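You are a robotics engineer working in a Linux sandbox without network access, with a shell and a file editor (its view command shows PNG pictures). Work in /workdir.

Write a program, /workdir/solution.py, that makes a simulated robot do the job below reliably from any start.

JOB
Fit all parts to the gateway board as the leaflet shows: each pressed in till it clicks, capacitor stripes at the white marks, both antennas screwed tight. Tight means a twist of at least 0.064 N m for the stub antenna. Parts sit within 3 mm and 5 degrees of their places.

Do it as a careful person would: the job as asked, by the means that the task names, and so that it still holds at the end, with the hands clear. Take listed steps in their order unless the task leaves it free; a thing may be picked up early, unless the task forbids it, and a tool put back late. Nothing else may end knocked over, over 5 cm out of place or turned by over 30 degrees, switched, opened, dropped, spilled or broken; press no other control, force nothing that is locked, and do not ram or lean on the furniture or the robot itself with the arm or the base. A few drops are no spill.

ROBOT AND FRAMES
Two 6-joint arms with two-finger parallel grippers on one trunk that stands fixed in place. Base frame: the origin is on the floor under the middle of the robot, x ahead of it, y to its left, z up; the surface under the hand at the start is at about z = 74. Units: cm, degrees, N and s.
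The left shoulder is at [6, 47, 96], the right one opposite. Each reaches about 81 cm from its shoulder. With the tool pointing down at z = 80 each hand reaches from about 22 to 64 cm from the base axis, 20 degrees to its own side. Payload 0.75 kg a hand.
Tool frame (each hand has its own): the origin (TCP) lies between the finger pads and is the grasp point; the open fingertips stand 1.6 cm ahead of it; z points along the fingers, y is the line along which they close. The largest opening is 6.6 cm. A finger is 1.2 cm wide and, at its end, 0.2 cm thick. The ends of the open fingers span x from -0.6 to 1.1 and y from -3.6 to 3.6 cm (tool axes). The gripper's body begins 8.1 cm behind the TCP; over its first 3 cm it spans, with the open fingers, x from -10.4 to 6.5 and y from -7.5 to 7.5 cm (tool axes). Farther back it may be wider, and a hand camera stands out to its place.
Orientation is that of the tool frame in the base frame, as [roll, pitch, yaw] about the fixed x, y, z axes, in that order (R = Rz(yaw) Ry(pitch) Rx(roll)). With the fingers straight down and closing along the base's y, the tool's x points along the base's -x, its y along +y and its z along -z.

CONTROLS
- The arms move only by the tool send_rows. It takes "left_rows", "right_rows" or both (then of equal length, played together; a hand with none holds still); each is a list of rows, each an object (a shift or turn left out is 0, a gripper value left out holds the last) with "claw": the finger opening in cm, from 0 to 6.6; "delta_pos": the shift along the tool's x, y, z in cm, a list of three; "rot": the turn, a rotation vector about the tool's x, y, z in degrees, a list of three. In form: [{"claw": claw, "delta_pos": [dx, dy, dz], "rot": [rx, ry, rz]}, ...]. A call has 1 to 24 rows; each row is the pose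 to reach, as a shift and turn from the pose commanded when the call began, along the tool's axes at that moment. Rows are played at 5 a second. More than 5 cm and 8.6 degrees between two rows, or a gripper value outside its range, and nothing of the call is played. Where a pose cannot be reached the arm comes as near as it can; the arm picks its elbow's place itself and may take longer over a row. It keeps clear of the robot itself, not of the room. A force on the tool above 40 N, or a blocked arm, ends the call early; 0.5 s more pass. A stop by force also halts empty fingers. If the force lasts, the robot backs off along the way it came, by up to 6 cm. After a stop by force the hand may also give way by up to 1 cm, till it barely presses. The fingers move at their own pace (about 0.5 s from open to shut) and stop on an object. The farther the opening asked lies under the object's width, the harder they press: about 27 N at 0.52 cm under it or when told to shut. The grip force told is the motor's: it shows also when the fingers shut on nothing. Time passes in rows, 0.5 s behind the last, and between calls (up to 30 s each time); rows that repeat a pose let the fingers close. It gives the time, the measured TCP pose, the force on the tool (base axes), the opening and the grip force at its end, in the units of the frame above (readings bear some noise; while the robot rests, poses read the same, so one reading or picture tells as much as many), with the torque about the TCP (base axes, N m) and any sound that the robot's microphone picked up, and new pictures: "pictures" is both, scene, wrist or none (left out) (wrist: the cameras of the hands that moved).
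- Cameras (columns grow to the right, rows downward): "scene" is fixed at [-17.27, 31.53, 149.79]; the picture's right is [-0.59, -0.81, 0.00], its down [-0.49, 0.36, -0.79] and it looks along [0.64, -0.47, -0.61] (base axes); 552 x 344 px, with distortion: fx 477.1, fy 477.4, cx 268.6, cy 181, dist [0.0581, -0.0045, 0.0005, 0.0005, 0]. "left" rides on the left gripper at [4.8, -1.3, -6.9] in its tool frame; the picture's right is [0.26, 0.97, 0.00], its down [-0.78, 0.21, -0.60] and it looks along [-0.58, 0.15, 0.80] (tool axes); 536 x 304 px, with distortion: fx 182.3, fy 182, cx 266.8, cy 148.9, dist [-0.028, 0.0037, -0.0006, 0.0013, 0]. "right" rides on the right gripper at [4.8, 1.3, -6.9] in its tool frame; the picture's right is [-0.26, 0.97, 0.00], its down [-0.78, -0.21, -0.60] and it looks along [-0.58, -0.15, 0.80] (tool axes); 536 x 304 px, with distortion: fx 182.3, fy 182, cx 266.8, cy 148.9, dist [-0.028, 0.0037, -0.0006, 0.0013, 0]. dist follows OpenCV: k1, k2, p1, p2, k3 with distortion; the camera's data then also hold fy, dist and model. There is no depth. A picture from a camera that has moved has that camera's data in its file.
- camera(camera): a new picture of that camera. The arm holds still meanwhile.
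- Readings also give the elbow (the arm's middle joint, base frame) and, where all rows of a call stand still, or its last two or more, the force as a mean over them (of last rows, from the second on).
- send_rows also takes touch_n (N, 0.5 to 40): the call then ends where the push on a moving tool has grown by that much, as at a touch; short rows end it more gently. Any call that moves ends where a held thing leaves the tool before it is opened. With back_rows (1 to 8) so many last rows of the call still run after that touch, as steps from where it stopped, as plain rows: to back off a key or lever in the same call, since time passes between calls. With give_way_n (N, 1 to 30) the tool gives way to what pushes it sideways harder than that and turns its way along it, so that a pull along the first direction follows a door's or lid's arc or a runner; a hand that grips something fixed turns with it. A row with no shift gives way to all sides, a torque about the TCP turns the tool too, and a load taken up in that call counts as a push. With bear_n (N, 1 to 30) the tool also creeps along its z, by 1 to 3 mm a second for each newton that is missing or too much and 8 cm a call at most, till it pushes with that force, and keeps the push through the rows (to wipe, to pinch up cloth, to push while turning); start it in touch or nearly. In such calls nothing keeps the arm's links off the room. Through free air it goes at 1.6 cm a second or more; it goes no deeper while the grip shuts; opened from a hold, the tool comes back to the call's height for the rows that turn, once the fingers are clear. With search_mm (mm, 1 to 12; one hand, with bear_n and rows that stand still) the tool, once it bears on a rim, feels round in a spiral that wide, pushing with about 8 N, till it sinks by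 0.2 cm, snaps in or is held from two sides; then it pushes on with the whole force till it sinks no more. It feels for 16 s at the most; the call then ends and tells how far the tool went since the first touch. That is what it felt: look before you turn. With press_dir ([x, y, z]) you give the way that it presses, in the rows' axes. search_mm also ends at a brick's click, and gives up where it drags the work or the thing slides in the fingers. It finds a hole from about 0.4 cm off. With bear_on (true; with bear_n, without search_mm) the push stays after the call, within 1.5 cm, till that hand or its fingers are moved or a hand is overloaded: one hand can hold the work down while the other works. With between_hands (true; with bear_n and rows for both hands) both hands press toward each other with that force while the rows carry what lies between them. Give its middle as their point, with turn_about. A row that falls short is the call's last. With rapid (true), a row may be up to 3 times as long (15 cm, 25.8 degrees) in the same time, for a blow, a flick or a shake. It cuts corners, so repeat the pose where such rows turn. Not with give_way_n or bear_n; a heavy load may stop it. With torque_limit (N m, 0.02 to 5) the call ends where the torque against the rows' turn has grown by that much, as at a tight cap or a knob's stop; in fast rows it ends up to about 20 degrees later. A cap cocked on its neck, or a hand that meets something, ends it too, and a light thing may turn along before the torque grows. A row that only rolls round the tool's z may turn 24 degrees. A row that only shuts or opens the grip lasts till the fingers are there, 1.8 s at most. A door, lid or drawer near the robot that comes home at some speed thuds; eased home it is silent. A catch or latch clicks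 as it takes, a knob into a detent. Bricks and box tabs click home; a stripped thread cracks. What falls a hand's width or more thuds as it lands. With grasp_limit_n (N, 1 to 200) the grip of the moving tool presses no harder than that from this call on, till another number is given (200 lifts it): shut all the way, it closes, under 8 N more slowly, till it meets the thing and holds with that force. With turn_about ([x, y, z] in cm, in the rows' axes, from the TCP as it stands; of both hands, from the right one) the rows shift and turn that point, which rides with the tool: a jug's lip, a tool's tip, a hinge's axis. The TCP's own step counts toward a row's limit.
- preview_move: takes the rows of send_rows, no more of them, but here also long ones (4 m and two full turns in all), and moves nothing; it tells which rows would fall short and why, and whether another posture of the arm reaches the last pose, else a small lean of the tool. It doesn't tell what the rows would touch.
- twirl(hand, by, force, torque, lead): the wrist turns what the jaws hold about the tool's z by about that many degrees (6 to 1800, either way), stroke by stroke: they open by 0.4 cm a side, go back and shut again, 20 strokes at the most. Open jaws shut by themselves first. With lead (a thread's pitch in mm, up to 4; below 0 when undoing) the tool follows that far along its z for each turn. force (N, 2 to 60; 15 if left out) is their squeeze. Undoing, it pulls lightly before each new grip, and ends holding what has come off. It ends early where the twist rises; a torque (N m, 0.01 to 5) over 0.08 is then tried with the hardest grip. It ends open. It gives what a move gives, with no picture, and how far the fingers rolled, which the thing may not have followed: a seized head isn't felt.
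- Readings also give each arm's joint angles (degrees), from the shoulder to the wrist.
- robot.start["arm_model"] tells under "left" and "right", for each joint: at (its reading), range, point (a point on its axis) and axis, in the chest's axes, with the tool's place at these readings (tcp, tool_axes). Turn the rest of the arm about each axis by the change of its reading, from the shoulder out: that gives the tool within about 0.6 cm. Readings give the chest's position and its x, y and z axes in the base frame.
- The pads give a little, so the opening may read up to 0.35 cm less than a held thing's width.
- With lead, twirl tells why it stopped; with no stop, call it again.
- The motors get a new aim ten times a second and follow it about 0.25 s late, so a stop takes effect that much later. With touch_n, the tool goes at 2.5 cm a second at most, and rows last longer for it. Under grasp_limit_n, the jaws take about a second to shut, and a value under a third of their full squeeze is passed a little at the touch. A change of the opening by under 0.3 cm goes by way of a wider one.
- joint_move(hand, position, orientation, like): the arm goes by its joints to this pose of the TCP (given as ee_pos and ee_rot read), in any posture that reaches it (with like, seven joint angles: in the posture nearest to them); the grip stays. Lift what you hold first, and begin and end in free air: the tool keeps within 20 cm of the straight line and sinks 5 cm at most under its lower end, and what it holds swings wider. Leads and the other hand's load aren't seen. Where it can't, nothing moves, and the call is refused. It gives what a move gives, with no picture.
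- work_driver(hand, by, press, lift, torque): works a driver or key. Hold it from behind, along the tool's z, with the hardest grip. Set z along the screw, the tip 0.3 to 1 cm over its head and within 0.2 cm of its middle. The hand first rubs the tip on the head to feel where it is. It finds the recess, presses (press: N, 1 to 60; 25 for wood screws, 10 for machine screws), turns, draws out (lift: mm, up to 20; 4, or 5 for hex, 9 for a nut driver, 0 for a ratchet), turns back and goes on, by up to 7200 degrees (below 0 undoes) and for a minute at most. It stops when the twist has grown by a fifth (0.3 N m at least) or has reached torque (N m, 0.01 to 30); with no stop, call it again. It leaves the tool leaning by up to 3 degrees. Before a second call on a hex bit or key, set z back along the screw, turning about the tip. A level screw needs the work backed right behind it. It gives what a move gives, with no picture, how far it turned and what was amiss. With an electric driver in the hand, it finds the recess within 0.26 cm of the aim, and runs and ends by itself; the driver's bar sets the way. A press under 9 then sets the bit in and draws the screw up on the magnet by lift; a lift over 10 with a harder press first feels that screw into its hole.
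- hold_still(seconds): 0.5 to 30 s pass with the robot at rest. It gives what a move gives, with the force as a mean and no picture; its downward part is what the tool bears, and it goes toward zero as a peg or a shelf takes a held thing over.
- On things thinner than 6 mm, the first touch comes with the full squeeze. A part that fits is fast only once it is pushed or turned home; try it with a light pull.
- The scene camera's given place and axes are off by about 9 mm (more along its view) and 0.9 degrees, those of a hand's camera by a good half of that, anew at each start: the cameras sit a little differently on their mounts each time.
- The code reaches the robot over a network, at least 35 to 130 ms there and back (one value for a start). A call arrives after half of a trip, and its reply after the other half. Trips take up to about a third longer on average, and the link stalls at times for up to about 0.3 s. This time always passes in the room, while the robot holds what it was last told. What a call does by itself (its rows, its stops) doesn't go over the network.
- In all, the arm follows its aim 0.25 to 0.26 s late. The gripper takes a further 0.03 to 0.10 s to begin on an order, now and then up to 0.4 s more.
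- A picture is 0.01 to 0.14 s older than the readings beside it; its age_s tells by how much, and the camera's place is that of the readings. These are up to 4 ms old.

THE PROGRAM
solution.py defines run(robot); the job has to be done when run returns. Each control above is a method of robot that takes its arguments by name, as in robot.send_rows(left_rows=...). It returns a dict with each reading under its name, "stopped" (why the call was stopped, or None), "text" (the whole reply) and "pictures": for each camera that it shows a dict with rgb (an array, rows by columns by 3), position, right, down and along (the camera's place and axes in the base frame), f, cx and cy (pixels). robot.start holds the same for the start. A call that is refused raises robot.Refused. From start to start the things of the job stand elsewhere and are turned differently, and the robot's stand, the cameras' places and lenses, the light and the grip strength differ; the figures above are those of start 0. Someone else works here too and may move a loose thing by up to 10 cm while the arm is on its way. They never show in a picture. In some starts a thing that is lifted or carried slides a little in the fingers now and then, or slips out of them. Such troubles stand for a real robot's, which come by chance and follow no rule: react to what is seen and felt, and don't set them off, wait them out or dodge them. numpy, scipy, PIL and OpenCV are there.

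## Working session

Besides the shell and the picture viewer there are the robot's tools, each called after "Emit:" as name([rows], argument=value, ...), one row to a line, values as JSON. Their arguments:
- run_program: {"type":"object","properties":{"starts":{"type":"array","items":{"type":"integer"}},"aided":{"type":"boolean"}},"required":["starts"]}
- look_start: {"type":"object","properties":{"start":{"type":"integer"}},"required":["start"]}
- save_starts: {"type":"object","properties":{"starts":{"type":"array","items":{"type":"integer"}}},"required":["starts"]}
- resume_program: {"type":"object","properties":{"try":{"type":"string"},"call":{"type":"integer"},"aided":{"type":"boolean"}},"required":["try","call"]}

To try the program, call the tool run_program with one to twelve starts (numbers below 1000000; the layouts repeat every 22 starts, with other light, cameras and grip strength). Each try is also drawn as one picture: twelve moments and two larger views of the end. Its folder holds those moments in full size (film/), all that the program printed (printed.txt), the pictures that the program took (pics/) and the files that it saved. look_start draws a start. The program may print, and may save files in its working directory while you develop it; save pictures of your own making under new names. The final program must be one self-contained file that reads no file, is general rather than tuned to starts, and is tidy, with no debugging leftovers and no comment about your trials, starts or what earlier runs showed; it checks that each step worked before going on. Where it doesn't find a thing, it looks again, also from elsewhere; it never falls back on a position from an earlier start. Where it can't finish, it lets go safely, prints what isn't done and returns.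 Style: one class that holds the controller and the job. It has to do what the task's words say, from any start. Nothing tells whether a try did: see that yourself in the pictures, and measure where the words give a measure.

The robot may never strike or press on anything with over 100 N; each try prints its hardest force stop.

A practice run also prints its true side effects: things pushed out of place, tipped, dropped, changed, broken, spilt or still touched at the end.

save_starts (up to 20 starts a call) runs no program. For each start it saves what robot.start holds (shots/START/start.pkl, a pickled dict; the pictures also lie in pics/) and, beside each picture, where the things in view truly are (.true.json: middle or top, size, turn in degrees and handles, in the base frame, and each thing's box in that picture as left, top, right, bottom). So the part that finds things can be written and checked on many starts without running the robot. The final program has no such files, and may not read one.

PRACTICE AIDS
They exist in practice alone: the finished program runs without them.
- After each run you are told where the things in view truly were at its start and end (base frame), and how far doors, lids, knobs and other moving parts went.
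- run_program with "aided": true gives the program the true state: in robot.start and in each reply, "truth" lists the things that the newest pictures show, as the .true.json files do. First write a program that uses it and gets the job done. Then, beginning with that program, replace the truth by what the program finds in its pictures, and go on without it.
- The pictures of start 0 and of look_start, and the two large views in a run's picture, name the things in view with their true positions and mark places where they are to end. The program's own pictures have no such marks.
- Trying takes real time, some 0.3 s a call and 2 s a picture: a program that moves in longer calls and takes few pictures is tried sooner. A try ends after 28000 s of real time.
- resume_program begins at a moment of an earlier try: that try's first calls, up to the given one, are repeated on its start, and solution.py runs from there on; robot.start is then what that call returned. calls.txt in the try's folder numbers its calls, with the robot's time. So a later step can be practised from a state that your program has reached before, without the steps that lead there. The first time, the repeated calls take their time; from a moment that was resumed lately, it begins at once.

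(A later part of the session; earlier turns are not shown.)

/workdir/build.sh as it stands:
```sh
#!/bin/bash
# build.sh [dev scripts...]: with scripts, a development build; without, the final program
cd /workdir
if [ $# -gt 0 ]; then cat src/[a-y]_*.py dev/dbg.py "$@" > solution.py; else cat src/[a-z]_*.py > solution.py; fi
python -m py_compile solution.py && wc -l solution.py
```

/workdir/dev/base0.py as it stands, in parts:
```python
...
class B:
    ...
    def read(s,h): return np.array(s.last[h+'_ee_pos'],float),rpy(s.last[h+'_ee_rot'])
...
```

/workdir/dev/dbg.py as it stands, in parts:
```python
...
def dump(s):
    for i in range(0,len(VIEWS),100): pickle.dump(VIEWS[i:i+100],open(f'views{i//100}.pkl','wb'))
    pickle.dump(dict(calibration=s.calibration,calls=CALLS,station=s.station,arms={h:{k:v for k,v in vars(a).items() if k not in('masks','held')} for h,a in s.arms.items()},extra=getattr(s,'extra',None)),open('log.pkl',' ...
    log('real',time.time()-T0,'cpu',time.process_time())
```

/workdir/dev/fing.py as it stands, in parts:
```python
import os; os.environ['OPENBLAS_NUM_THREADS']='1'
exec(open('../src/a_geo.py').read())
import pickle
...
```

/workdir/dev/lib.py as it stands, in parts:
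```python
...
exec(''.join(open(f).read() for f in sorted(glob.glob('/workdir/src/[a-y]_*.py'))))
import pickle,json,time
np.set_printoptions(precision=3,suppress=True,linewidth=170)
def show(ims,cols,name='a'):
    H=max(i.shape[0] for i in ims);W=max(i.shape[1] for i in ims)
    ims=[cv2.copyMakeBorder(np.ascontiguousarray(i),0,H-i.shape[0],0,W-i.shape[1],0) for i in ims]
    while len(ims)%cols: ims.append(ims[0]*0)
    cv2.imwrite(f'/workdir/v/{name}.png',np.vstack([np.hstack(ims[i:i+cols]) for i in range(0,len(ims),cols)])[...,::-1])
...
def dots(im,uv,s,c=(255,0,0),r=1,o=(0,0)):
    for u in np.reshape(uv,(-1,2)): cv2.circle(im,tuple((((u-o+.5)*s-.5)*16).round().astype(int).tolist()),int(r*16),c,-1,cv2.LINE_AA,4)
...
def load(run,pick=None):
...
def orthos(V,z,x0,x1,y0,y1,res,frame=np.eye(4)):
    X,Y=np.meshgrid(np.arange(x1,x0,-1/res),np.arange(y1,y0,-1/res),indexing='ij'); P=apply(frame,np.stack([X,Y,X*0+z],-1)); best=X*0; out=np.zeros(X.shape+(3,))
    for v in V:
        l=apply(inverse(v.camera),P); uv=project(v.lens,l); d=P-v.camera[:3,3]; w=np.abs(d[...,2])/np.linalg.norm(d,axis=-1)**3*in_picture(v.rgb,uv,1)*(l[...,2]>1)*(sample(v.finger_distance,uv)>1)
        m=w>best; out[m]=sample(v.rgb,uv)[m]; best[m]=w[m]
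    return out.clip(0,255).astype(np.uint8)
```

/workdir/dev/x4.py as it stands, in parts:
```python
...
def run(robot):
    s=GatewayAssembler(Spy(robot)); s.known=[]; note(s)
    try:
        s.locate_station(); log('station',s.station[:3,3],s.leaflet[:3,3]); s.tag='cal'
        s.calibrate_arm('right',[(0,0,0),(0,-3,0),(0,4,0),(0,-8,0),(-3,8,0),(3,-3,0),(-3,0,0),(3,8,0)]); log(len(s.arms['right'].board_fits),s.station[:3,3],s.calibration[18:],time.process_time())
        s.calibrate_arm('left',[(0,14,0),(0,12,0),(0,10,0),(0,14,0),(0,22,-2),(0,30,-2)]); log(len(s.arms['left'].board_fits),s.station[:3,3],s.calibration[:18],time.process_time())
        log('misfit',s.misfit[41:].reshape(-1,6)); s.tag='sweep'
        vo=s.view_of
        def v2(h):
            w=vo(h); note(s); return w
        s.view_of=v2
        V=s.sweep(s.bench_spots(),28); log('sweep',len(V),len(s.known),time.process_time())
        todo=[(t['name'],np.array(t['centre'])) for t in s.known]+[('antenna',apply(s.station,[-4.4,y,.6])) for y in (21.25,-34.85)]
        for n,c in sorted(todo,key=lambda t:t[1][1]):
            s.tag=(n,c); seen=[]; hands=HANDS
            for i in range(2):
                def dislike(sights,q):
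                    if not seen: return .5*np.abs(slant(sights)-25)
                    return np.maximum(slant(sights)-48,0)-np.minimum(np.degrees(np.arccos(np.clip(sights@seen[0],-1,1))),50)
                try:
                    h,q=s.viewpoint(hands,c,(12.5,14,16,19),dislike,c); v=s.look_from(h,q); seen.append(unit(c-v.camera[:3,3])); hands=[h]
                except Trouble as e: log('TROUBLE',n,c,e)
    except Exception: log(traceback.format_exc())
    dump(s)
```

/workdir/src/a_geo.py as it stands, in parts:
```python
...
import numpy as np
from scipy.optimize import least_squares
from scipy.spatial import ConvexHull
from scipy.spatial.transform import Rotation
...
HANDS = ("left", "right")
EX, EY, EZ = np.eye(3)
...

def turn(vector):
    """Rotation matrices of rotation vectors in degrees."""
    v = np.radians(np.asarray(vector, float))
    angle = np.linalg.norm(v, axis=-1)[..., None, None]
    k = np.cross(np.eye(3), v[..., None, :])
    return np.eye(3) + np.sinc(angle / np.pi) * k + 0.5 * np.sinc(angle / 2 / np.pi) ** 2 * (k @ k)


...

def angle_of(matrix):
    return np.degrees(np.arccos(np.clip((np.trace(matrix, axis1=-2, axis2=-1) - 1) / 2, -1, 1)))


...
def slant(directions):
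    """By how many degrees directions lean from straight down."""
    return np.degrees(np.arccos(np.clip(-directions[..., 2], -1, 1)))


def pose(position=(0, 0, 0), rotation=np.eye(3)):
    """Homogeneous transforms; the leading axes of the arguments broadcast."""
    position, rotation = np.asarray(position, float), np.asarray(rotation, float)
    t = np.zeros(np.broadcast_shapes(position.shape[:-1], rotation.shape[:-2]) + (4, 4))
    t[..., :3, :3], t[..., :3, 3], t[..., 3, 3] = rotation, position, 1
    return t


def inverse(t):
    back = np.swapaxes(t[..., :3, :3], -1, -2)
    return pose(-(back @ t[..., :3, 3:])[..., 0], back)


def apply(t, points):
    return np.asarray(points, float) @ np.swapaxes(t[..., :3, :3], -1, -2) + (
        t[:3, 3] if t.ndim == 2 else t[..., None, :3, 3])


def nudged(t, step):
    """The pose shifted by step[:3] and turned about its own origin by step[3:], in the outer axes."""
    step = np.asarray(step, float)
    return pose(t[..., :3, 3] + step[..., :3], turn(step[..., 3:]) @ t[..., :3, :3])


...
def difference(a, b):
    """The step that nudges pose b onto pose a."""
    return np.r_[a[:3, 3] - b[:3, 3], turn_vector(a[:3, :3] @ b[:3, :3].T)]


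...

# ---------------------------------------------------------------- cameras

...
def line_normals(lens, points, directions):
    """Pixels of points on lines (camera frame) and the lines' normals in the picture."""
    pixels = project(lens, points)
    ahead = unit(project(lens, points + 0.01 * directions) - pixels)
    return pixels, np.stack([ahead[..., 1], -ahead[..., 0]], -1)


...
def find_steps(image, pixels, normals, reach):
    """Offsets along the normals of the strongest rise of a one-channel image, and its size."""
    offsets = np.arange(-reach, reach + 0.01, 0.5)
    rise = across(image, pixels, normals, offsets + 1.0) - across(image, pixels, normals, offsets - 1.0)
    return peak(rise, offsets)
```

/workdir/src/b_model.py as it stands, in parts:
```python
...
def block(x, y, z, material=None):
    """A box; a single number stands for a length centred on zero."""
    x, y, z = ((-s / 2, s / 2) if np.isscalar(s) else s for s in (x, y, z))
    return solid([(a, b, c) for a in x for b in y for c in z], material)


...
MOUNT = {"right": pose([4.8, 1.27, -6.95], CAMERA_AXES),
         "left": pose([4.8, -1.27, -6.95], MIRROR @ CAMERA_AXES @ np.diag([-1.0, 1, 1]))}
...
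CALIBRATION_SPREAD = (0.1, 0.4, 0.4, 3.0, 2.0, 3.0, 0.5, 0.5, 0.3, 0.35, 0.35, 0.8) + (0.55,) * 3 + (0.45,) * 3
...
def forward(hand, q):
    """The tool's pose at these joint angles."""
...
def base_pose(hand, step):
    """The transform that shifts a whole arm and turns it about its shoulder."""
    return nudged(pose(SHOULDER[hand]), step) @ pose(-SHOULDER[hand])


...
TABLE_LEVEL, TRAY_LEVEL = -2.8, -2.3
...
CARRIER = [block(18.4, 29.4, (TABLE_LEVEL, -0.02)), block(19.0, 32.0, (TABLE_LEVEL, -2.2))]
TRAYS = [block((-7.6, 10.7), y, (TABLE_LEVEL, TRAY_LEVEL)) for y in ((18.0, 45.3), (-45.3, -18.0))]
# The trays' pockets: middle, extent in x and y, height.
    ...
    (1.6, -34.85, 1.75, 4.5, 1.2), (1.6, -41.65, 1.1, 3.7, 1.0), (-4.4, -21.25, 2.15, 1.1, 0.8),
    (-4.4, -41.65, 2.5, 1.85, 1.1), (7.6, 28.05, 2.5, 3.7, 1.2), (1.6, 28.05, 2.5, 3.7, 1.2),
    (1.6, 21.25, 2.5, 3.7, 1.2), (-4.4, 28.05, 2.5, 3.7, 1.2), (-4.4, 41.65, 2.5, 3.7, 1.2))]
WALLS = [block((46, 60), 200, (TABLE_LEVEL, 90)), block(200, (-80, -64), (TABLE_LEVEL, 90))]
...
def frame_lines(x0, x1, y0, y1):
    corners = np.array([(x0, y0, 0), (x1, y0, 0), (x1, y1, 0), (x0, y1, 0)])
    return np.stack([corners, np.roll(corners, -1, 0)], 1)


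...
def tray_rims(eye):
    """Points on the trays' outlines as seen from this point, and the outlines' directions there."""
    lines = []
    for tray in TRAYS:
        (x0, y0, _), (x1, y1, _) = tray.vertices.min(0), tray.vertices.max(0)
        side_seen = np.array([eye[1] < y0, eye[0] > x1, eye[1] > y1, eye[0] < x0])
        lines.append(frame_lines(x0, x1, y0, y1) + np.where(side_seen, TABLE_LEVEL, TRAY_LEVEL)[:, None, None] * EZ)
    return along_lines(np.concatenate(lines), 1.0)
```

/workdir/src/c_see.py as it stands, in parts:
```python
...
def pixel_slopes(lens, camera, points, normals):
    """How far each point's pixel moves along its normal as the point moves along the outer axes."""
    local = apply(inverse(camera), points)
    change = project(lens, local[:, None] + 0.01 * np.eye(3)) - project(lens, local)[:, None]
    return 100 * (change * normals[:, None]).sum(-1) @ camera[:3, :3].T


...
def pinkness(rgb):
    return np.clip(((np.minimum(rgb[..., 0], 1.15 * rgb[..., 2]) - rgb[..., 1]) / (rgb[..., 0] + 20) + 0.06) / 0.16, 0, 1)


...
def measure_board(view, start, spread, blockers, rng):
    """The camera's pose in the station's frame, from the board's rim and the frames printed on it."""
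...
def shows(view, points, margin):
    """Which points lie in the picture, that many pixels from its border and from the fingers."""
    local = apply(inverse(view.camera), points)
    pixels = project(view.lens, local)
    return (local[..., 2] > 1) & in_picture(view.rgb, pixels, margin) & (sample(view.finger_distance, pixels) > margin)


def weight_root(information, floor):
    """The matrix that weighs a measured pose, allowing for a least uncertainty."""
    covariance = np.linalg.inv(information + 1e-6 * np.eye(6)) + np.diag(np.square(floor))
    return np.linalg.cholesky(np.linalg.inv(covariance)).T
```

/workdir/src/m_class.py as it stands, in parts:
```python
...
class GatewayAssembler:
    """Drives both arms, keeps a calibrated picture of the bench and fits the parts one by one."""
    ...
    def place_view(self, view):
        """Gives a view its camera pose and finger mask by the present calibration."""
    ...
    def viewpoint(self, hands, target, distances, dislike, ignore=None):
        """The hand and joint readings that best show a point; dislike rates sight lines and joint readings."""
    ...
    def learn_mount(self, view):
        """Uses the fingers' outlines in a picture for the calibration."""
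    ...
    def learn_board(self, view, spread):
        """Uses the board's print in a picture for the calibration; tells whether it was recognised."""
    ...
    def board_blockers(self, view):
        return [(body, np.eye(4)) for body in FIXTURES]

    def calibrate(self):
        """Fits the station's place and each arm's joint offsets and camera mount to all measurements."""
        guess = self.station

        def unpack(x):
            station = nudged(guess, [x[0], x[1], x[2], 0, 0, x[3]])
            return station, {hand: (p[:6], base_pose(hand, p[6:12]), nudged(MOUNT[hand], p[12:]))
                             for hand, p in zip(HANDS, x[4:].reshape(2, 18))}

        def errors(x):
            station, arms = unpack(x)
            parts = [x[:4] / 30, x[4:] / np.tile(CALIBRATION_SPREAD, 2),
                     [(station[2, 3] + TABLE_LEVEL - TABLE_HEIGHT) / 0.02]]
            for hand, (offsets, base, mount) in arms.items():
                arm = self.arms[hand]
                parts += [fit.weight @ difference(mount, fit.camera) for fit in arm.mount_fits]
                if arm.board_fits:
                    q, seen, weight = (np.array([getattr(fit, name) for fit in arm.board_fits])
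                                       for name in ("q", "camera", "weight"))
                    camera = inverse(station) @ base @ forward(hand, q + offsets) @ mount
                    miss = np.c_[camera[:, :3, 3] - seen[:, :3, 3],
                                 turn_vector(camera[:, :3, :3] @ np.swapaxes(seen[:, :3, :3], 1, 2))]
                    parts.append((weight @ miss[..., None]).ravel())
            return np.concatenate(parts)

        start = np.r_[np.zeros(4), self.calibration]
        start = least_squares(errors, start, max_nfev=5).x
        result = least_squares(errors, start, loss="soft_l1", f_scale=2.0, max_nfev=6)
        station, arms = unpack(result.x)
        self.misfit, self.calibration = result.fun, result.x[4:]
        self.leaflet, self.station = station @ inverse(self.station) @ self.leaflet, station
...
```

```bash
cd /workdir/dev; sed -i 's/\[(0,0,0),(0,-3,0),(0,4,0),(0,-8,0),(-3,8,0),(3,-3,0),(-3,0,0),(3,8,0)\]/[(0,0,1.5),(0,-3,1.5),(0,4,1.5),(0,-8,1.5),(-3,8,1.5),(3,-3,1.5),(-3,0,1.5),(3,8,1.5)]/; s/(0,14,0),(0,12,0),(0,10,0),(0,14,0),(0,22,-2),(0,30,-2)/(0,14,1),(0,12,1),(0,10,1),(0,14,1),(2,20,0),(2,30,0)/' x4.py; cat > t17.py <<'E'
from lib import *
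import cProfile,pstats
L,V=load('011_start3'); s=GatewayAssembler.__new__(GatewayAssembler); s.station=L['station']; s.leaflet=pose([74,-8,74]); s.arms={h:Record(masks={},held=None,**a) for h,a in L['arms'].items()}; s.calibration=L['calibration']; s.rng=np.random.default_rng(0); s.part_obstacles=lambda w:[]
print(len(s.arms['right'].board_fits),s.calibration[18:])
def f():
    s.learn_mount(V[0]); print(s.learn_board(V[0],(2,2,1,3,3,4)),s.learn_board(V[2],(.3,.3,.3,.7,.7,.7)))
    s.viewpoint(HANDS,np.array([40,-10,75.]),(12,14,16),lambda a,q:slant(a))
    fit=measure_board(V[2],inverse(s.station)@V[2].camera,(.1,)*6,s.board_blockers(0),s.rng); print(fit.found,fit.tried)
cProfile.run('f()','/tmp/p'); pstats.Stats('/tmp/p').sort_stats('cumtime').print_stats(22)
E
python t17.py | cut -c1-150
```

```text
3 [-0.     0.285 -0.009  2.523  1.42  -1.935  0.    -0.     0.344 -0.079 -0.021 -0.001 -0.114 -0.535  0.773 -0.285  0.179  0.156]
True TrueTraceback (most recent call last):
  File "/workdir/dev/t17.py", line 9, in <module>
    cProfile.run('f()','/tmp/p'); pstats.Stats('/tmp/p').sort_stats('cumtime').print_stats(22)
    ~~~~~~~~~~~~^^^^^^^^^^^^^^^^
    return _pyprofile._Utils(Profile).run(statement, filename, sort)
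           ~~~~~~~~~~~~~~~~~~~~~~~~~~~~~~^^^^^^^^^^^^^^^^^^^^^^^^^^^
    prof.run(statement)
    ~~~~~~~~^^^^^^^^^^^
    return self.runctx(cmd, dict, dict)
           ~~~~~~~~~~~^^^^^^^^^^^^^^^^^
    exec(cmd, globals, locals)
    ~~~~^^^^^^^^^^^^^^^^^^^^^^
  File "<string>", line 1, in <module>
  File "/workdir/dev/t17.py", line 7, in f
    s.viewpoint(HANDS,np.array([40,-10,75.]),(12,14,16),lambda a,q:slant(a))
    ~~~~~~~~~~~^^^^^^^^^^^^^^^^^^^^^^^^^^^^^^^^^^^^^^^^^^^^^^^^^^^^^^^^^^^^^
  File "<string>", line 880, in viewpoint
RuntimeError: no hand can look there
```

```bash
cd /workdir; python - <<'E'
p='src/a_geo.py'; s=open(p).read()
a=s.index("def turn(vector):"); b=s.index("def angle_of(")
s=s[:a]+'''CROSS = np.cross(np.eye(3), np.eye(3)[:, None]).reshape(3, 9)


def turn(vector):
    """Rotation matrices of rotation vectors in degrees."""
    v = np.radians(vector)
    angle = np.sqrt((v * v).sum(-1) + 1e-20)[..., None, None]
    k = (v @ CROSS).reshape(v.shape[:-1] + (3, 3)) / angle
    return np.eye(3) + np.sin(angle) * k + (1 - np.cos(angle)) * (k @ k)


def about(axis, degrees):
    return turn(np.asarray(degrees, float)[..., None] * axis)


def turn_vector(matrix):
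    return Rotation.from_matrix(matrix.reshape(-1, 3, 3)).as_rotvec(degrees=True).reshape(matrix.shape[:-1])


'''+s[b:]
s=s.replace("    return np.r_[a[:3, 3] - b[:3, 3], turn_vector(a[:3, :3] @ b[:3, :3].T)]",
"    return np.concatenate([a[..., :3, 3] - b[..., :3, 3], turn_vector(a[..., :3, :3] @ b[..., :3, :3].swapaxes(-1, -2))], -1)")
s=s.replace("from scipy.optimize import least_squares\n","")
s=s.replace('''# ---------------------------------------------------------------- cameras''','''def least_errors(errors, x, rounds=6):
    """Gauss-Newton fit; errors takes a stack of parameter sets, and large errors count less in later rounds."""
    for i in range(rounds):
        values = errors(x + 1e-4 * np.eye(len(x) + 1, len(x), -1))
        slopes = (values[1:] - values[0]) / 1e-4
        weighted = slopes / np.sqrt(1 + (i > 1) * (values[0] / 2) ** 2)
        x = x - np.linalg.solve(weighted @ slopes.T, weighted @ values[0])
    return x, values[0]


# ---------------------------------------------------------------- cameras''')
open(p,'w').write(s)
p='src/m_class.py'; s=open(p).read()
a=s.index("    def calibrate(self):")
s=s[:a]+'''    def calibrate(self):
        """Fits the station's place and each arm's joint offsets, base and camera mount to all measurements."""
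        def unpack(x):
            station = nudged(self.station, np.insert(x[..., :3], [2, 2, 2], 0, axis=-1))
            return station, {hand: (p[..., :6], base_pose(hand, p[..., 6:12]), nudged(MOUNT[hand], p[..., 12:]))
                             for hand, p in zip(HANDS, (x[..., 3:21], x[..., 21:]))}

        def errors(x):
            station, arms = unpack(x)
            parts = [x[:, :3] / 30, x[:, 3:] / np.tile(CALIBRATION_SPREAD, 2)]
            for hand, (offsets, base, mount) in arms.items():
                parts += [difference(mount, fit.camera) @ fit.weight.T for fit in self.arms[hand].mount_fits]
                parts += [difference(inverse(station) @ base @ forward(hand, fit.q + offsets) @ mount, fit.camera)
                          @ fit.weight.T for fit in self.arms[hand].board_fits]
            return np.hstack(parts)

        x, self.misfit = least_errors(errors, np.r_[np.zeros(3), self.calibration], 5)
        station, arms = unpack(x)
        self.leaflet = station @ inverse(self.station) @ self.leaflet
        self.station, self.calibration = station, x[3:]
        for hand, arm in self.arms.items():
            arm.offsets, arm.base, arm.mount = arms[hand]
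'''
open(p,'w').write(s)
E
sed -i 's/misfit\[41:\]/misfit[39:]/' dev/x4.py; sed -i 's/^import pickle,json,time/import pickle,json,time\nfrom scipy.optimize import least_squares/' dev/lib.py; cd dev; python -c "
from lib import *
v=np.random.randn(4,3)*50; print(np.abs(turn(v)-Rotation.from_rotvec(v,degrees=True).as_matrix()).max(), turn([0,0,0]).trace())"; python t17.py | cut -c1-150 | grep -v "^$" | head -24; cd ..; ./build.sh dev/x4.py
```

```text
2.220446049250313e-16 3.0
3 [-0.     0.285 -0.009  2.523  1.42  -1.935  0.    -0.     0.344 -0.079 -0.021 -0.001 -0.114 -0.535  0.773 -0.285  0.179  0.156]
True True
168 188
Mon Dec 21 17:09:29 2026    /tmp/p
         83927 function calls in 1.495 seconds
   Ordered by: cumulative time
   List reduced from 241 to 22 due to restriction <22>
   ncalls  tottime  percall  cumtime  percall filename:lineno(function)
        1    0.000    0.000    1.495    1.495 {built-in method builtins.exec}
        1    0.000    0.000    1.495    1.495 <string>:1(<module>)
        1    0.001    0.001    1.495    1.495 /workdir/dev/t17.py:5(f)
        2    0.000    0.000    1.188    0.594 <string>:978(learn_board)
        3    0.003    0.001    1.061    0.354 <string>:592(measure_board)
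        3    0.000    0.000    1.032    0.344 <string>:495(search_camera)
        5    0.027    0.005    1.017    0.203 <string>:93(best_of)
       40    0.100    0.003    0.981    0.025 <string>:501(score)
       91    0.040    0.000    0.543    0.006 <string>:155(line_normals)
      216    0.308    0.001    0.367    0.002 <string>:120(project)
     3810    0.245    0.000    0.245    0.000 {method 'reduce' of 'numpy.ufunc' objects}
        1    0.000    0.000    0.236    0.236 <string>:969(learn_mount)
       48    0.016    0.000    0.206    0.004 <string>:220(nearest_entry)
        1    0.000    0.000    0.204    0.204 <string>:514(measure_mount)
        4    0.001    0.000    0.190    0.048 <string>:483(fit_camera)
      883    0.090    0.000    0.156    0.000 <string>:210(entry)
1083 solution.py
```

Emit:
run_program(starts=[13,3], aided=true)

```text
start 13: the program ran to its end; ended at 283 s after 202 calls; force stops 0; side effects: none; picture: runs/012_start13/film.png
truly, at the start (base frame, cm): medium shield can middle [47.0, 25.2, 74.6], turned -152.0 degrees; small shield can middle [51.2, -77.8, 74.6], turned -57.0 degrees; long shield can middle [69.6, -22.1, 74.6], turned -81.0 degrees; heat sink middle [40.1, -29.9, 75.0], turned 54.0 degrees; heat sink middle [57.4, 0.5, 75.5], turned -23.0 degrees; blade fuse middle [56.2, -74.9, 74.2], turned 23.0 degrees; blade fuse middle [40.1, -0.5, 74.2], turned -11.0 degrees; three-way terminal plug middle [60.8, -41.7, 74.9], turned -180.0 degrees; four-way terminal plug middle [31.3, 2.3, 75.2], turned 35.0 degrees; five-way terminal plug middle [67.1, -28.2, 75.2], turned -173.0 degrees; plug-in relay middle [52.3, -6.1, 75.3], turned -50.0 degrees; plug-in relay middle [39.1, -75.4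, 75.7], turned 58.0 degrees; plug-in relay middle [66.6, 8.2, 74.8], turned -172.0 degrees; capacitor middle [64.0, -59.3, 75.5], turned 134.0 degrees; capacitor middle [44.5, -42.0, 75.4], turned 123.0 degrees; radio card middle [35.8, -38.3, 74.6], turned -27.0 degrees
truly, at the end (base frame, cm): medium shield can middle [47.0, 25.2, 74.6], turned -152.0 degrees; small shield can middle [51.2, -77.8, 74.6], turned -57.0 degrees; long shield can middle [69.6, -22.1, 74.6], turned -81.0 degrees; heat sink middle [40.1, -29.9, 75.0], turned 54.0 degrees; heat sink middle [57.4, 0.5, 75.5], turned -23.0 degrees; blade fuse middle [56.2, -74.9, 74.2], turned 23.0 degrees; blade fuse middle [42.8, 8.4, 74.2], turned -10.0 degrees; three-way terminal plug middle [60.8, -41.7, 74.9], turned -180.0 degrees; four-way terminal plug middle [31.3, 2.3, 75.2], turned 35.0 degrees; five-way terminal plug middle [67.1, -28.2, 75.2], turned -173.0 degrees; plug-in relay middle [52.3, -6.1, 75.3], turned -50.0 degrees; plug-in relay middle [39.1, -75.4, 75.7], turned 58.0 degrees; plug-in relay middle [66.6, 8.2, 74.8], turned -172.0 degrees; capacitor middle [64.0, -59.3, 75.5], turned 134.0 degrees; capacitor middle [44.5, -42.0, 75.4], turned 123.0 degrees; radio card middle [35.8, -38.3, 74.6], turned -27.0 degrees

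start 3: the program ran to its end; ended at 301 s after 224 calls; force stops 0; side effects: none; picture: runs/012_start3/film.png
truly, at the start (base frame, cm): medium shield can middle [51.9, 5.4, 75.1], turned 94.0 degrees; small shield can middle [60.4, -38.8, 74.9], turned -29.0 degrees; long shield can middle [66.0, -17.8, 74.6], turned -95.0 degrees; heat sink middle [36.0, -70.0, 75.0], turned -5.0 degrees; heat sink middle [34.2, 23.5, 75.0], turned -5.0 degrees; blade fuse middle [32.0, -23.7, 74.2], turned -51.0 degrees; blade fuse middle [49.0, 26.6, 74.2], turned -78.0 degrees; three-way terminal plug middle [52.8, -44.1, 75.7], turned 15.0 degrees; four-way terminal plug middle [61.8, 7.3, 74.7], turned 88.0 degrees; five-way terminal plug middle [40.5, -58.2, 75.7], turned 162.0 degrees; plug-in relay middle [48.4, 13.6, 76.2], turned -74.0 degrees; plug-in relay middle [29.5, -47.3, 75.7], turned -22.0 degrees; plug-in relay middle [31.4, -11.1, 75.7], turned -131.0 degrees; capacitor middle [72.4, -38.0, 75.1], turned -68.0 degrees; capacitor middle [57.3, -39.6, 75.7], turned -29.0 degrees; radio card middle [46.0, -49.5, 75.1], turned -125.0 degrees
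truly, at the end (base frame, cm): medium shield can middle [51.9, 5.4, 75.1], turned 94.0 degrees; small shield can middle [60.4, -38.8, 74.9], turned -29.0 degrees; long shield can middle [66.0, -17.8, 74.6], turned -95.0 degrees; heat sink middle [36.0, -70.0, 75.0], turned -5.0 degrees; heat sink middle [34.2, 23.5, 75.0], turned -5.0 degrees; blade fuse middle [32.0, -23.7, 74.2], turned -51.0 degrees; blade fuse middle [49.0, 26.6, 74.2], turned -78.0 degrees; three-way terminal plug middle [52.8, -44.1, 75.7], turned 15.0 degrees; four-way terminal plug middle [61.8, 7.3, 74.7], turned 88.0 degrees; five-way terminal plug middle [40.5, -58.2, 75.7], turned 162.0 degrees; plug-in relay middle [48.4, 13.6, 76.2], turned -74.0 degrees; plug-in relay middle [29.5, -47.3, 75.7], turned -22.0 degrees; plug-in relay middle [31.4, -11.1, 75.7], turned -131.0 degrees; capacitor middle [72.4, -38.0, 75.1], turned -68.0 degrees; capacitor middle [57.3, -39.6, 75.7], turned -29.0 degrees; radio card middle [50.6, -48.8, 75.1], turned -126.0 degrees
```

```bash
cd /workdir; for r in runs/012*; do grep -v "^  #" $r/log.txt | cut -c1-220; grep -E "stopped" $r/log.txt | cut -c1-200; tail -2 $r/log.txt | cut -c1-40; done
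```

```text
station [ 56.02 -25.24  76.8 ] [ 79.7  -21.22  74.  ]
8 [ 53.47 -26.93  76.8 ] [ 0.   -0.33  0.19 -5.52  0.21 -2.15 -0.    0.    0.25 -0.41  0.16  0.   -0.85 -0.37  1.07  0.3  -0.   -0.28] 7.13772756
5 [ 52.82 -26.01  76.8 ] [ 0.01 -0.1   0.15 -4.03 -1.37 -2.6   0.35 -0.23  0.27 -0.6   0.52  0.71 -0.58 -0.15  0.58 -0.19  0.31 -0.68] 12.23655879
misfit [[-2.04  1.2  -0.74  1.05  0.98  0.37]
 [-2.    1.09 -0.7   0.79  0.7   0.08]
 [-0.04 -1.6   3.51  5.26  1.25 -0.75]
 [ 1.21  3.59  7.39  6.13 12.22 -0.81]
 [-0.7  -1.04 -4.29 -5.42  2.33  1.96]
 [-0.11  0.58 -2.17 -2.03 -5.42 -0.77]
 [-0.05 -0.08  0.04  1.44 -3.69  3.52]
 [-0.85 -0.44  1.77 -1.1  -0.04  0.21]
 [-0.88 -0.49  1.72 -0.98  0.24  0.05]
 [-0.76  1.88  2.15 -1.95  0.06 -1.8 ]
 [-2.09  1.22  2.34 -0.73 -0.7  -0.89]
 [ 1.08  0.67  0.31  0.69  1.04 -0.14]
 [-0.4  -0.98 -0.06  1.14 -0.09  1.46]
 [ 0.09 -1.51 -1.29  2.48 -1.76  1.42]
 [ 0.99  0.23 -2.35 -4.16  2.11  0.4 ]
 [ 0.06  0.71 -1.64 -0.4  -2.07 -0.14]
 [ 0.4  -2.5   0.61  3.26  1.86  0.4 ]]
sweep 14 16 14.856947589
real 187.61923813819885 cpu 21.827890735
  #202 t283.4 send1 l [-4.68 53.15  1.97
real 187.61923813819885 cpu 21.827890735
station [ 48.99 -20.48  76.8 ] [73.94 -8.36 74.  ]
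8 [ 46.94 -19.29  76.8 ] [-0.    0.08  0.29  2.31  1.45 -1.58  0.   -0.    0.24  0.16 -0.15 -0.   -0.19 -0.46  0.85 -0.36  0.28  0.12] 7.011555212
6 [ 47.69 -20.15  76.8 ] [-0.01 -0.33 -0.08 -0.27 -1.58 -6.68 -0.33  0.23  0.11  0.21  0.12 -0.58 -0.23  0.09 -0.04 -0.01  0.31  0.11] 12.24091545
misfit [[-1.02  0.02  1.55  0.35  0.38  0.14]
 [-0.98 -0.13  1.58  0.35  0.05 -0.26]
 [ 0.98 -0.56 -3.65 -1.04 -3.07 -2.45]
 [-0.41  1.57  0.58 -1.02  3.9  -1.01]
 [ 0.11 -0.44 -0.47  0.85 -0.77 -0.06]
 [-0.45 -0.38  0.64 -0.73 -0.68  0.03]
 [ 1.07 -0.27 -1.17 -0.77  5.47  2.07]
 [-1.16  0.26  4.12  1.55 -2.05  1.75]
 [-1.06 -0.34  1.31 -1.22  0.01 -0.29]
 [-1.07 -0.23  1.29 -1.07  0.14  0.07]
 [ 2.24  0.57  1.19 -0.37  6.34 -0.78]
 [-0.91 -1.8  -2.16  1.55 -2.12  2.79]
 [-0.99 -0.14 -1.1   1.74 -1.4   0.34]
 [ 1.07  1.07  1.68 -0.62  0.46 -1.  ]
 [ 0.22 -3.34 -0.61  5.3   1.14 -0.61]
 [ 1.11  1.05 -1.14 -0.8   1.95  1.29]
 [-0.66  0.21  1.2  -1.39 -0.83  0.32]
 [-1.15  0.4   0.29 -0.1  -1.16 -1.45]]
sweep 17 17 15.030269465
real 200.4891893863678 cpu 22.462905931
  #224 t301.4 send1 l [ 1.74 47.47  1.46
real 200.4891893863678 cpu 22.462905931
```

```bash
cd /workdir/dev; cat >> lib.py <<'E'
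def revive(L):
    s=GatewayAssembler.__new__(GatewayAssembler); s.station=L['station']; s.leaflet=L.get('leaflet',s.station@pose([22,0,-2.8])); s.arms={h:Record(masks={},held=None,**a) for h,a in L['arms'].items()}; s.calibration=L['calibration']; s.rng=np.random.default_rng(0); return s
E
cat > t18.py <<'E'
from lib import *
np.set_printoptions(precision=2)
for run in ('012_start3','012_start13'):
    L,V=load(run,range(28)); s=revive(L); old=L['arms']['right']['board_fits']; s.arms['right'].board_fits=[]; s.arms['left'].board_fits=[]
    for v,o in zip(V[:8],old):
        f=measure_board(v,o.camera,(.1,.1,.1,.3,.3,.3),s.board_blockers(v),s.rng); f=measure_board(v,f.camera,(.19,.19,.19,.5,.5,.5),s.board_blockers(v),s.rng); print(f.found,f.tried,difference(f.camera,o.camera))
        s.arms['right'].board_fits.append(Record(q=v.q,camera=f.camera,weight=weight_root(f.information,(.03,)*3+(.08,)*3)))
    s.calibrate(); print(s.misfit[63:].reshape(-1,6).std(1),s.calibration[18:])
    E={}
    for v in V:
        if v.hand!='right': continue
        s.place_view(v); cam=inverse(s.station)@v.camera; P,D=tray_rims(cam[:3,3]); b=inverse(cam); u,n=line_normals(v.lens,apply(b,P),D@b[:3,:3].T); ok=shows(v,apply(s.station,P),6)&(np.linalg.norm(P-cam[:3,3],axis=1)<40)
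        if not ok.any(): continue
        P,D,u,n=P[ok],D[ok],u[ok],n[ok]; e,r=find_steps(pinkness(v.rgb),u,n,4); out=np.cross(D,EZ); sl=(pixel_slopes(v.lens,cam,P,n)*out).sum(1)
        for p,o,x,k in zip(P,out,e/sl,r):
            if k>.3: E.setdefault((int(np.sign(p[1])),tuple(o[:2].round().astype(int).tolist()),float(p[2])),[]).append(x)
    for k in sorted(E): print(k,len(E[k]),np.percentile(E[k],[25,50,75]))
E
python t18.py
```

```text
225 263 [ 0.04 -0.08  0.03  0.16  0.16 -0.14]
177 212 [-0.1   0.05  0.02 -0.14 -0.19 -0.05]
196 235 [-0.01 -0.09 -0.03  0.23 -0.08  0.16]
114 147 [ 0.01  0.04  0.07 -0.11  0.2  -0.13]
175 208 [ 0.06 -0.18 -0.04  0.56  0.21 -0.03]
212 243 [ 0.12  0.05 -0.03 -0.2   0.43 -0.05]
191 222 [-0.1   0.13  0.05 -0.36 -0.2  -0.2 ]
194 234 [ 0.02 -0.05 -0.    0.14  0.05 -0.05]
[0.91 1.14 0.71 0.35 0.29 0.48 0.29 0.38] [-0.    0.14  0.24  2.31  1.45 -1.91  0.   -0.    0.26  0.23 -0.11 -0.   -0.12 -0.44  0.87 -0.26  0.08  0.12]
(-1, (-1, 0), -2.8) 43 [0.03 0.06 0.12]
(-1, (-1, 0), -2.3) 103 [0.2  0.22 0.25]
(-1, (0, -1), -2.3) 103 [-0.22 -0.2  -0.18]
(-1, (0, 1), -2.8) 105 [-0.22 -0.11 -0.02]
(-1, (0, 1), -2.3) 5 [0.09 0.09 0.1 ]
(-1, (1, 0), -2.8) 18 [-0.05 -0.03 -0.03]
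(-1, (1, 0), -2.3) 117 [-0.02  0.01  0.05]
(1, (-1, 0), -2.8) 39 [0.04 0.07 0.12]
(1, (-1, 0), -2.3) 42 [0.13 0.15 0.18]
(1, (0, -1), -2.8) 77 [-0.25 -0.22 -0.  ]
(1, (0, -1), -2.3) 16 [0.11 0.14 0.16]
(1, (0, 1), -2.3) 3 [-0.19 -0.18 -0.16]
(1, (1, 0), -2.3) 57 [0.07 0.1  0.14]
216 260 [-0.22  0.19  0.06 -0.41 -0.44 -0.2 ]
176 228 [-0.09  0.09  0.05 -0.16 -0.15 -0.1 ]
225 274 [-0.01 -0.08 -0.02  0.23 -0.05  0.11]
182 253 [-0.01 -0.06 -0.06  0.13 -0.15  0.11]
218 244 [-0.04 -0.08 -0.02  0.21 -0.14  0.06]
195 241 [ 0.05  0.07 -0.02 -0.26  0.16 -0.07]
231 265 [-0.04 -0.03 -0.03  0.07 -0.14  0.05]
248 298 [ 0.01 -0.15  0.09  0.47  0.06  0.05]
[0.78 0.8  0.38 0.79 0.5  0.6  0.61 0.78] [ 0.   -0.32  0.27 -5.53  0.18 -2.06 -0.    0.    0.05 -0.35 -0.01  0.   -0.8  -0.32  0.96  0.4  -0.01 -0.29]
(-1, (-1, 0), -2.8) 28 [0.17 0.2  0.22]
(-1, (-1, 0), -2.3) 56 [0.15 0.17 0.2 ]
(-1, (0, -1), -2.3) 42 [-0.35 -0.29 -0.26]
(-1, (0, 1), -2.8) 81 [-0.43 -0.17  0.1 ]
(-1, (1, 0), -2.8) 19 [0.05 0.07 0.08]
(-1, (1, 0), -2.3) 50 [0.03 0.04 0.06]
(1, (-1, 0), -2.8) 41 [-0.04  0.    0.03]
(1, (-1, 0), -2.3) 52 [0.06 0.07 0.1 ]
(1, (0, -1), -2.8) 96 [-0.21 -0.16 -0.09]
(1, (0, -1), -2.3) 12 [0.06 0.07 0.09]
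(1, (0, 1), -2.3) 15 [-0.24 -0.22 -0.22]
(1, (1, 0), -2.3) 86 [0.1  0.11 0.14]
```

```bash
cd /workdir; python - <<'E'
p='src/b_model.py'; s=open(p).read()
s=s.replace("block((-7.6, 10.7), y, (TABLE_LEVEL, TRAY_LEVEL)) for y in ((18.0, 45.3), (-45.3, -18.0))","block((-7.77, 10.76), y, (TABLE_LEVEL, TRAY_LEVEL)) for y in ((17.9, 45.08), (-45.08, -17.9))")
s=s.replace('''"""Points on the trays' outlines as seen from this point, and the outlines' directions there."""''','''"""Points on the trays' top edges that stand out against the mat from this point, and their directions."""''')
s=s.replace("lines.append(frame_lines(x0, x1, y0, y1) + np.where(side_seen, TABLE_LEVEL, TRAY_LEVEL)[:, None, None] * EZ)","lines.append(frame_lines(x0, x1, y0, y1)[~side_seen] + TRAY_LEVEL * EZ)")
open(p,'w').write(s)
E
sed -i 's/calibration=s.calibration,/calibration=s.calibration,leaflet=s.leaflet,/' dev/dbg.py
cat >> dev/lib.py <<'E'
def recal(run,verbose=False):
    L,V=load(run); s=revive(L)
    for a in s.arms.values(): a.board_fits=[]
    for v in V:
        if v.tag=='cal':
            s.place_view(v); f=measure_board(v,inverse(s.station)@v.camera,(.3,.3,.3,.7,.7,.7),s.board_blockers(v),s.rng)
            if verbose: print(v.hand,f.found,f.tried,np.sqrt(np.diag(np.linalg.inv(f.information+1e-6*np.eye(6)))))
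            if f.found>=50 and f.found>=.6*f.tried: s.arms[v.hand].board_fits.append(Record(q=v.q,camera=f.camera,weight=weight_root(f.information,(.03,)*3+(.08,)*3)))
    s.calibrate()
    for v in V: s.place_view(v)
    return s,V
E
cd dev; cat > t19.py <<'E'
from lib import *
np.set_printoptions(precision=2); ims=[]
for run in ('012_start3','012_start13'):
    s,V=recal(run,True); print(s.misfit[39:].reshape(-1,6).std(1)); print(s.calibration.reshape(2,18))
    im=orthos(V,-1.3,-9,12,16,47,28,s.station)
    for x in (-4.4,1.6,7.6):
        for y in (21.25,28.05,34.85,41.65): dots(im,np.array([47-y,12-x])*28,1,(0,0,255),2)
    ims.append(im)
show(ims,2)
E
python t19.py
```

```text
right 280 316 [0.05 0.01 0.02 0.03 0.1  0.01]
right 205 242 [0.03 0.04 0.04 0.07 0.08 0.06]
right 242 281 [0.02 0.01 0.02 0.03 0.07 0.03]
right 115 147 [0.04 0.04 0.05 0.14 0.13 0.06]
right 207 241 [0.03 0.01 0.01 0.03 0.1  0.02]
right 243 284 [0.02 0.01 0.01 0.03 0.08 0.02]
right 200 230 [0.02 0.02 0.02 0.05 0.07 0.04]
right 240 284 [0.03 0.01 0.01 0.02 0.09 0.02]
left 222 241 [0.08 0.03 0.04 0.04 0.17 0.04]
left 300 362 [0.04 0.01 0.02 0.02 0.08 0.01]
left 141 154 [0.02 0.02 0.03 0.05 0.1  0.05]
left 143 178 [0.03 0.03 0.03 0.1  0.11 0.05]
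left 194 264 [0.02 0.01 0.03 0.03 0.08 0.02]
left 233 259 [0.02 0.02 0.01 0.02 0.06 0.02]
[0.71 0.77 0.49 0.87 0.9  1.06 0.29 0.56 0.76 0.72 0.98 0.83 0.84 0.47 0.66 1.33 0.48 0.55]
[[-0.01 -0.31 -0.27 -0.27 -1.63 -6.37 -0.34  0.09  0.18  0.31  0.21 -0.43 -0.2   0.16 -0.03  0.05  0.24  0.1 ]
 [-0.01 -0.02  0.37  2.32  1.41 -1.73  0.34 -0.09  0.36  0.04 -0.05 -1.18 -0.15 -0.45  0.87 -0.32  0.2   0.12]]
right 249 291 [0.04 0.03 0.01 0.05 0.09 0.02]
right 200 247 [0.03 0.05 0.03 0.08 0.08 0.06]
right 234 280 [0.02 0.02 0.01 0.06 0.07 0.03]
right 254 326 [0.02 0.01 0.02 0.03 0.08 0.02]
right 236 265 [0.02 0.02 0.02 0.05 0.07 0.04]
right 262 316 [0.02 0.01 0.01 0.02 0.07 0.02]
right 266 296 [0.02 0.01 0.02 0.02 0.07 0.02]
right 268 312 [0.03 0.02 0.01 0.04 0.1  0.02]
left 201 235 [0.08 0.05 0.06 0.09 0.18 0.06]
left 214 280 [0.06 0.03 0.05 0.09 0.15 0.02]
left 239 316 [0.02 0.01 0.02 0.03 0.08 0.03]
left 146 169 [0.03 0.02 0.03 0.03 0.12 0.05]
left 70 82 [0.06 0.03 0.04 0.06 0.14 0.11]
left 167 263 [0.03 0.01 0.01 0.02 0.07 0.02]
[0.61 0.55 1.51 0.97 1.97 1.29 1.57 1.35 0.46 0.46 0.86 0.89 0.42 0.85 0.69 1.02 0.43 1.25]
[[ 0.01 -0.67  0.32 -3.74 -1.56 -3.3   0.29 -0.12  0.14 -0.02  0.33  0.39 -0.46 -0.2   0.71 -0.18  0.17 -0.68]
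 [ 0.01 -0.49  0.31 -5.52  0.18 -2.1  -0.29  0.12  0.13 -0.41  0.2   0.9  -0.82 -0.33  0.97  0.42  0.04 -0.29]]
```

View /workdir/v/a.png

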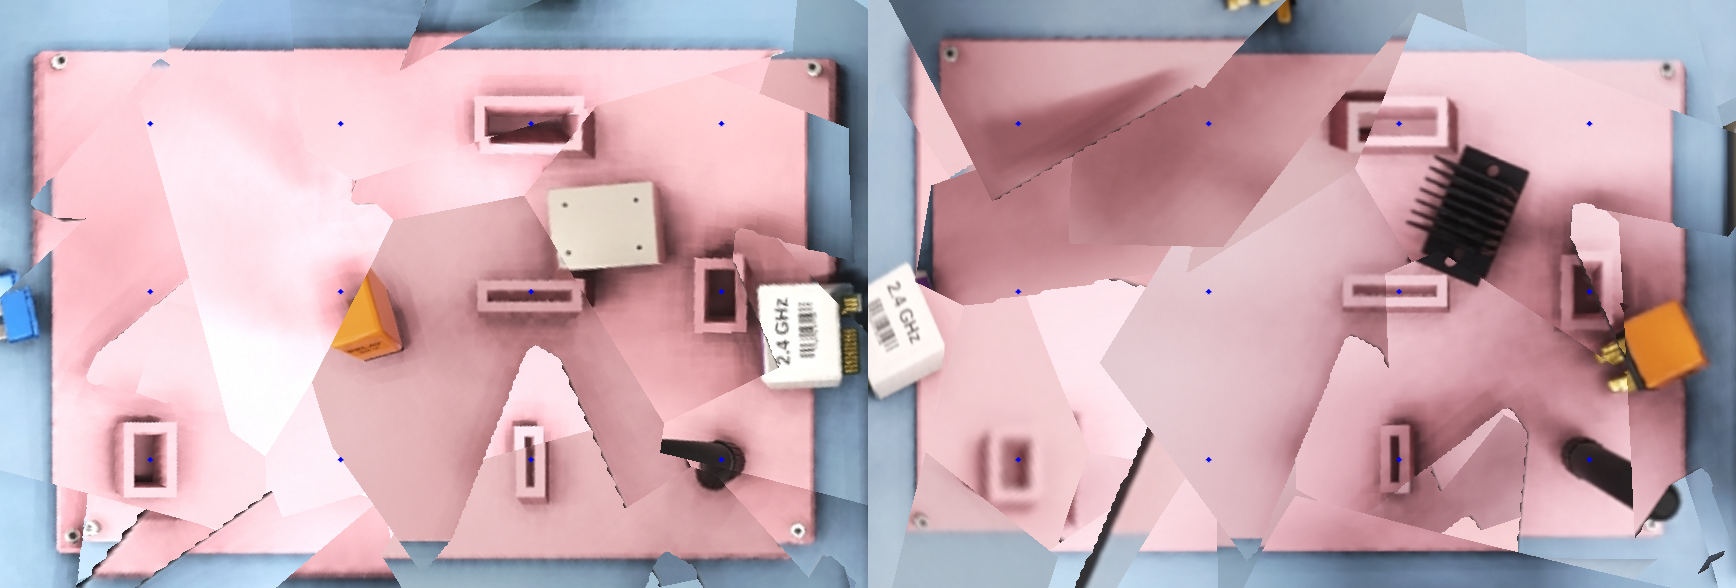

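```bash
cd /workdir; python - <<'E'
p='src/b_model.py'; s=open(p).read()
s=s.replace("""(7.6, 28.05, 2.5, 3.7, 1.2), (1.6, 28.05, 2.5, 3.7, 1.2),
    (1.6, 21.25, 2.5, 3.7, 1.2), (-4.4, 28.05, 2.5, 3.7, 1.2), (-4.4, 41.65, 2.5, 3.7, 1.2))]""","""(7.6, 28.05, 1.75, 3.8, 1.2), (1.6, 28.05, 1.1, 3.7, 1.0),
    (1.6, 21.25, 2.5, 1.85, 1.1), (-4.4, 28.05, 2.3, 1.0, 0.9), (-4.4, 41.65, 2.5, 1.85, 1.1))]""")
open(p,'w').write(s)
E
./build.sh dev/x4.py
```

```text
1083 solution.py
```

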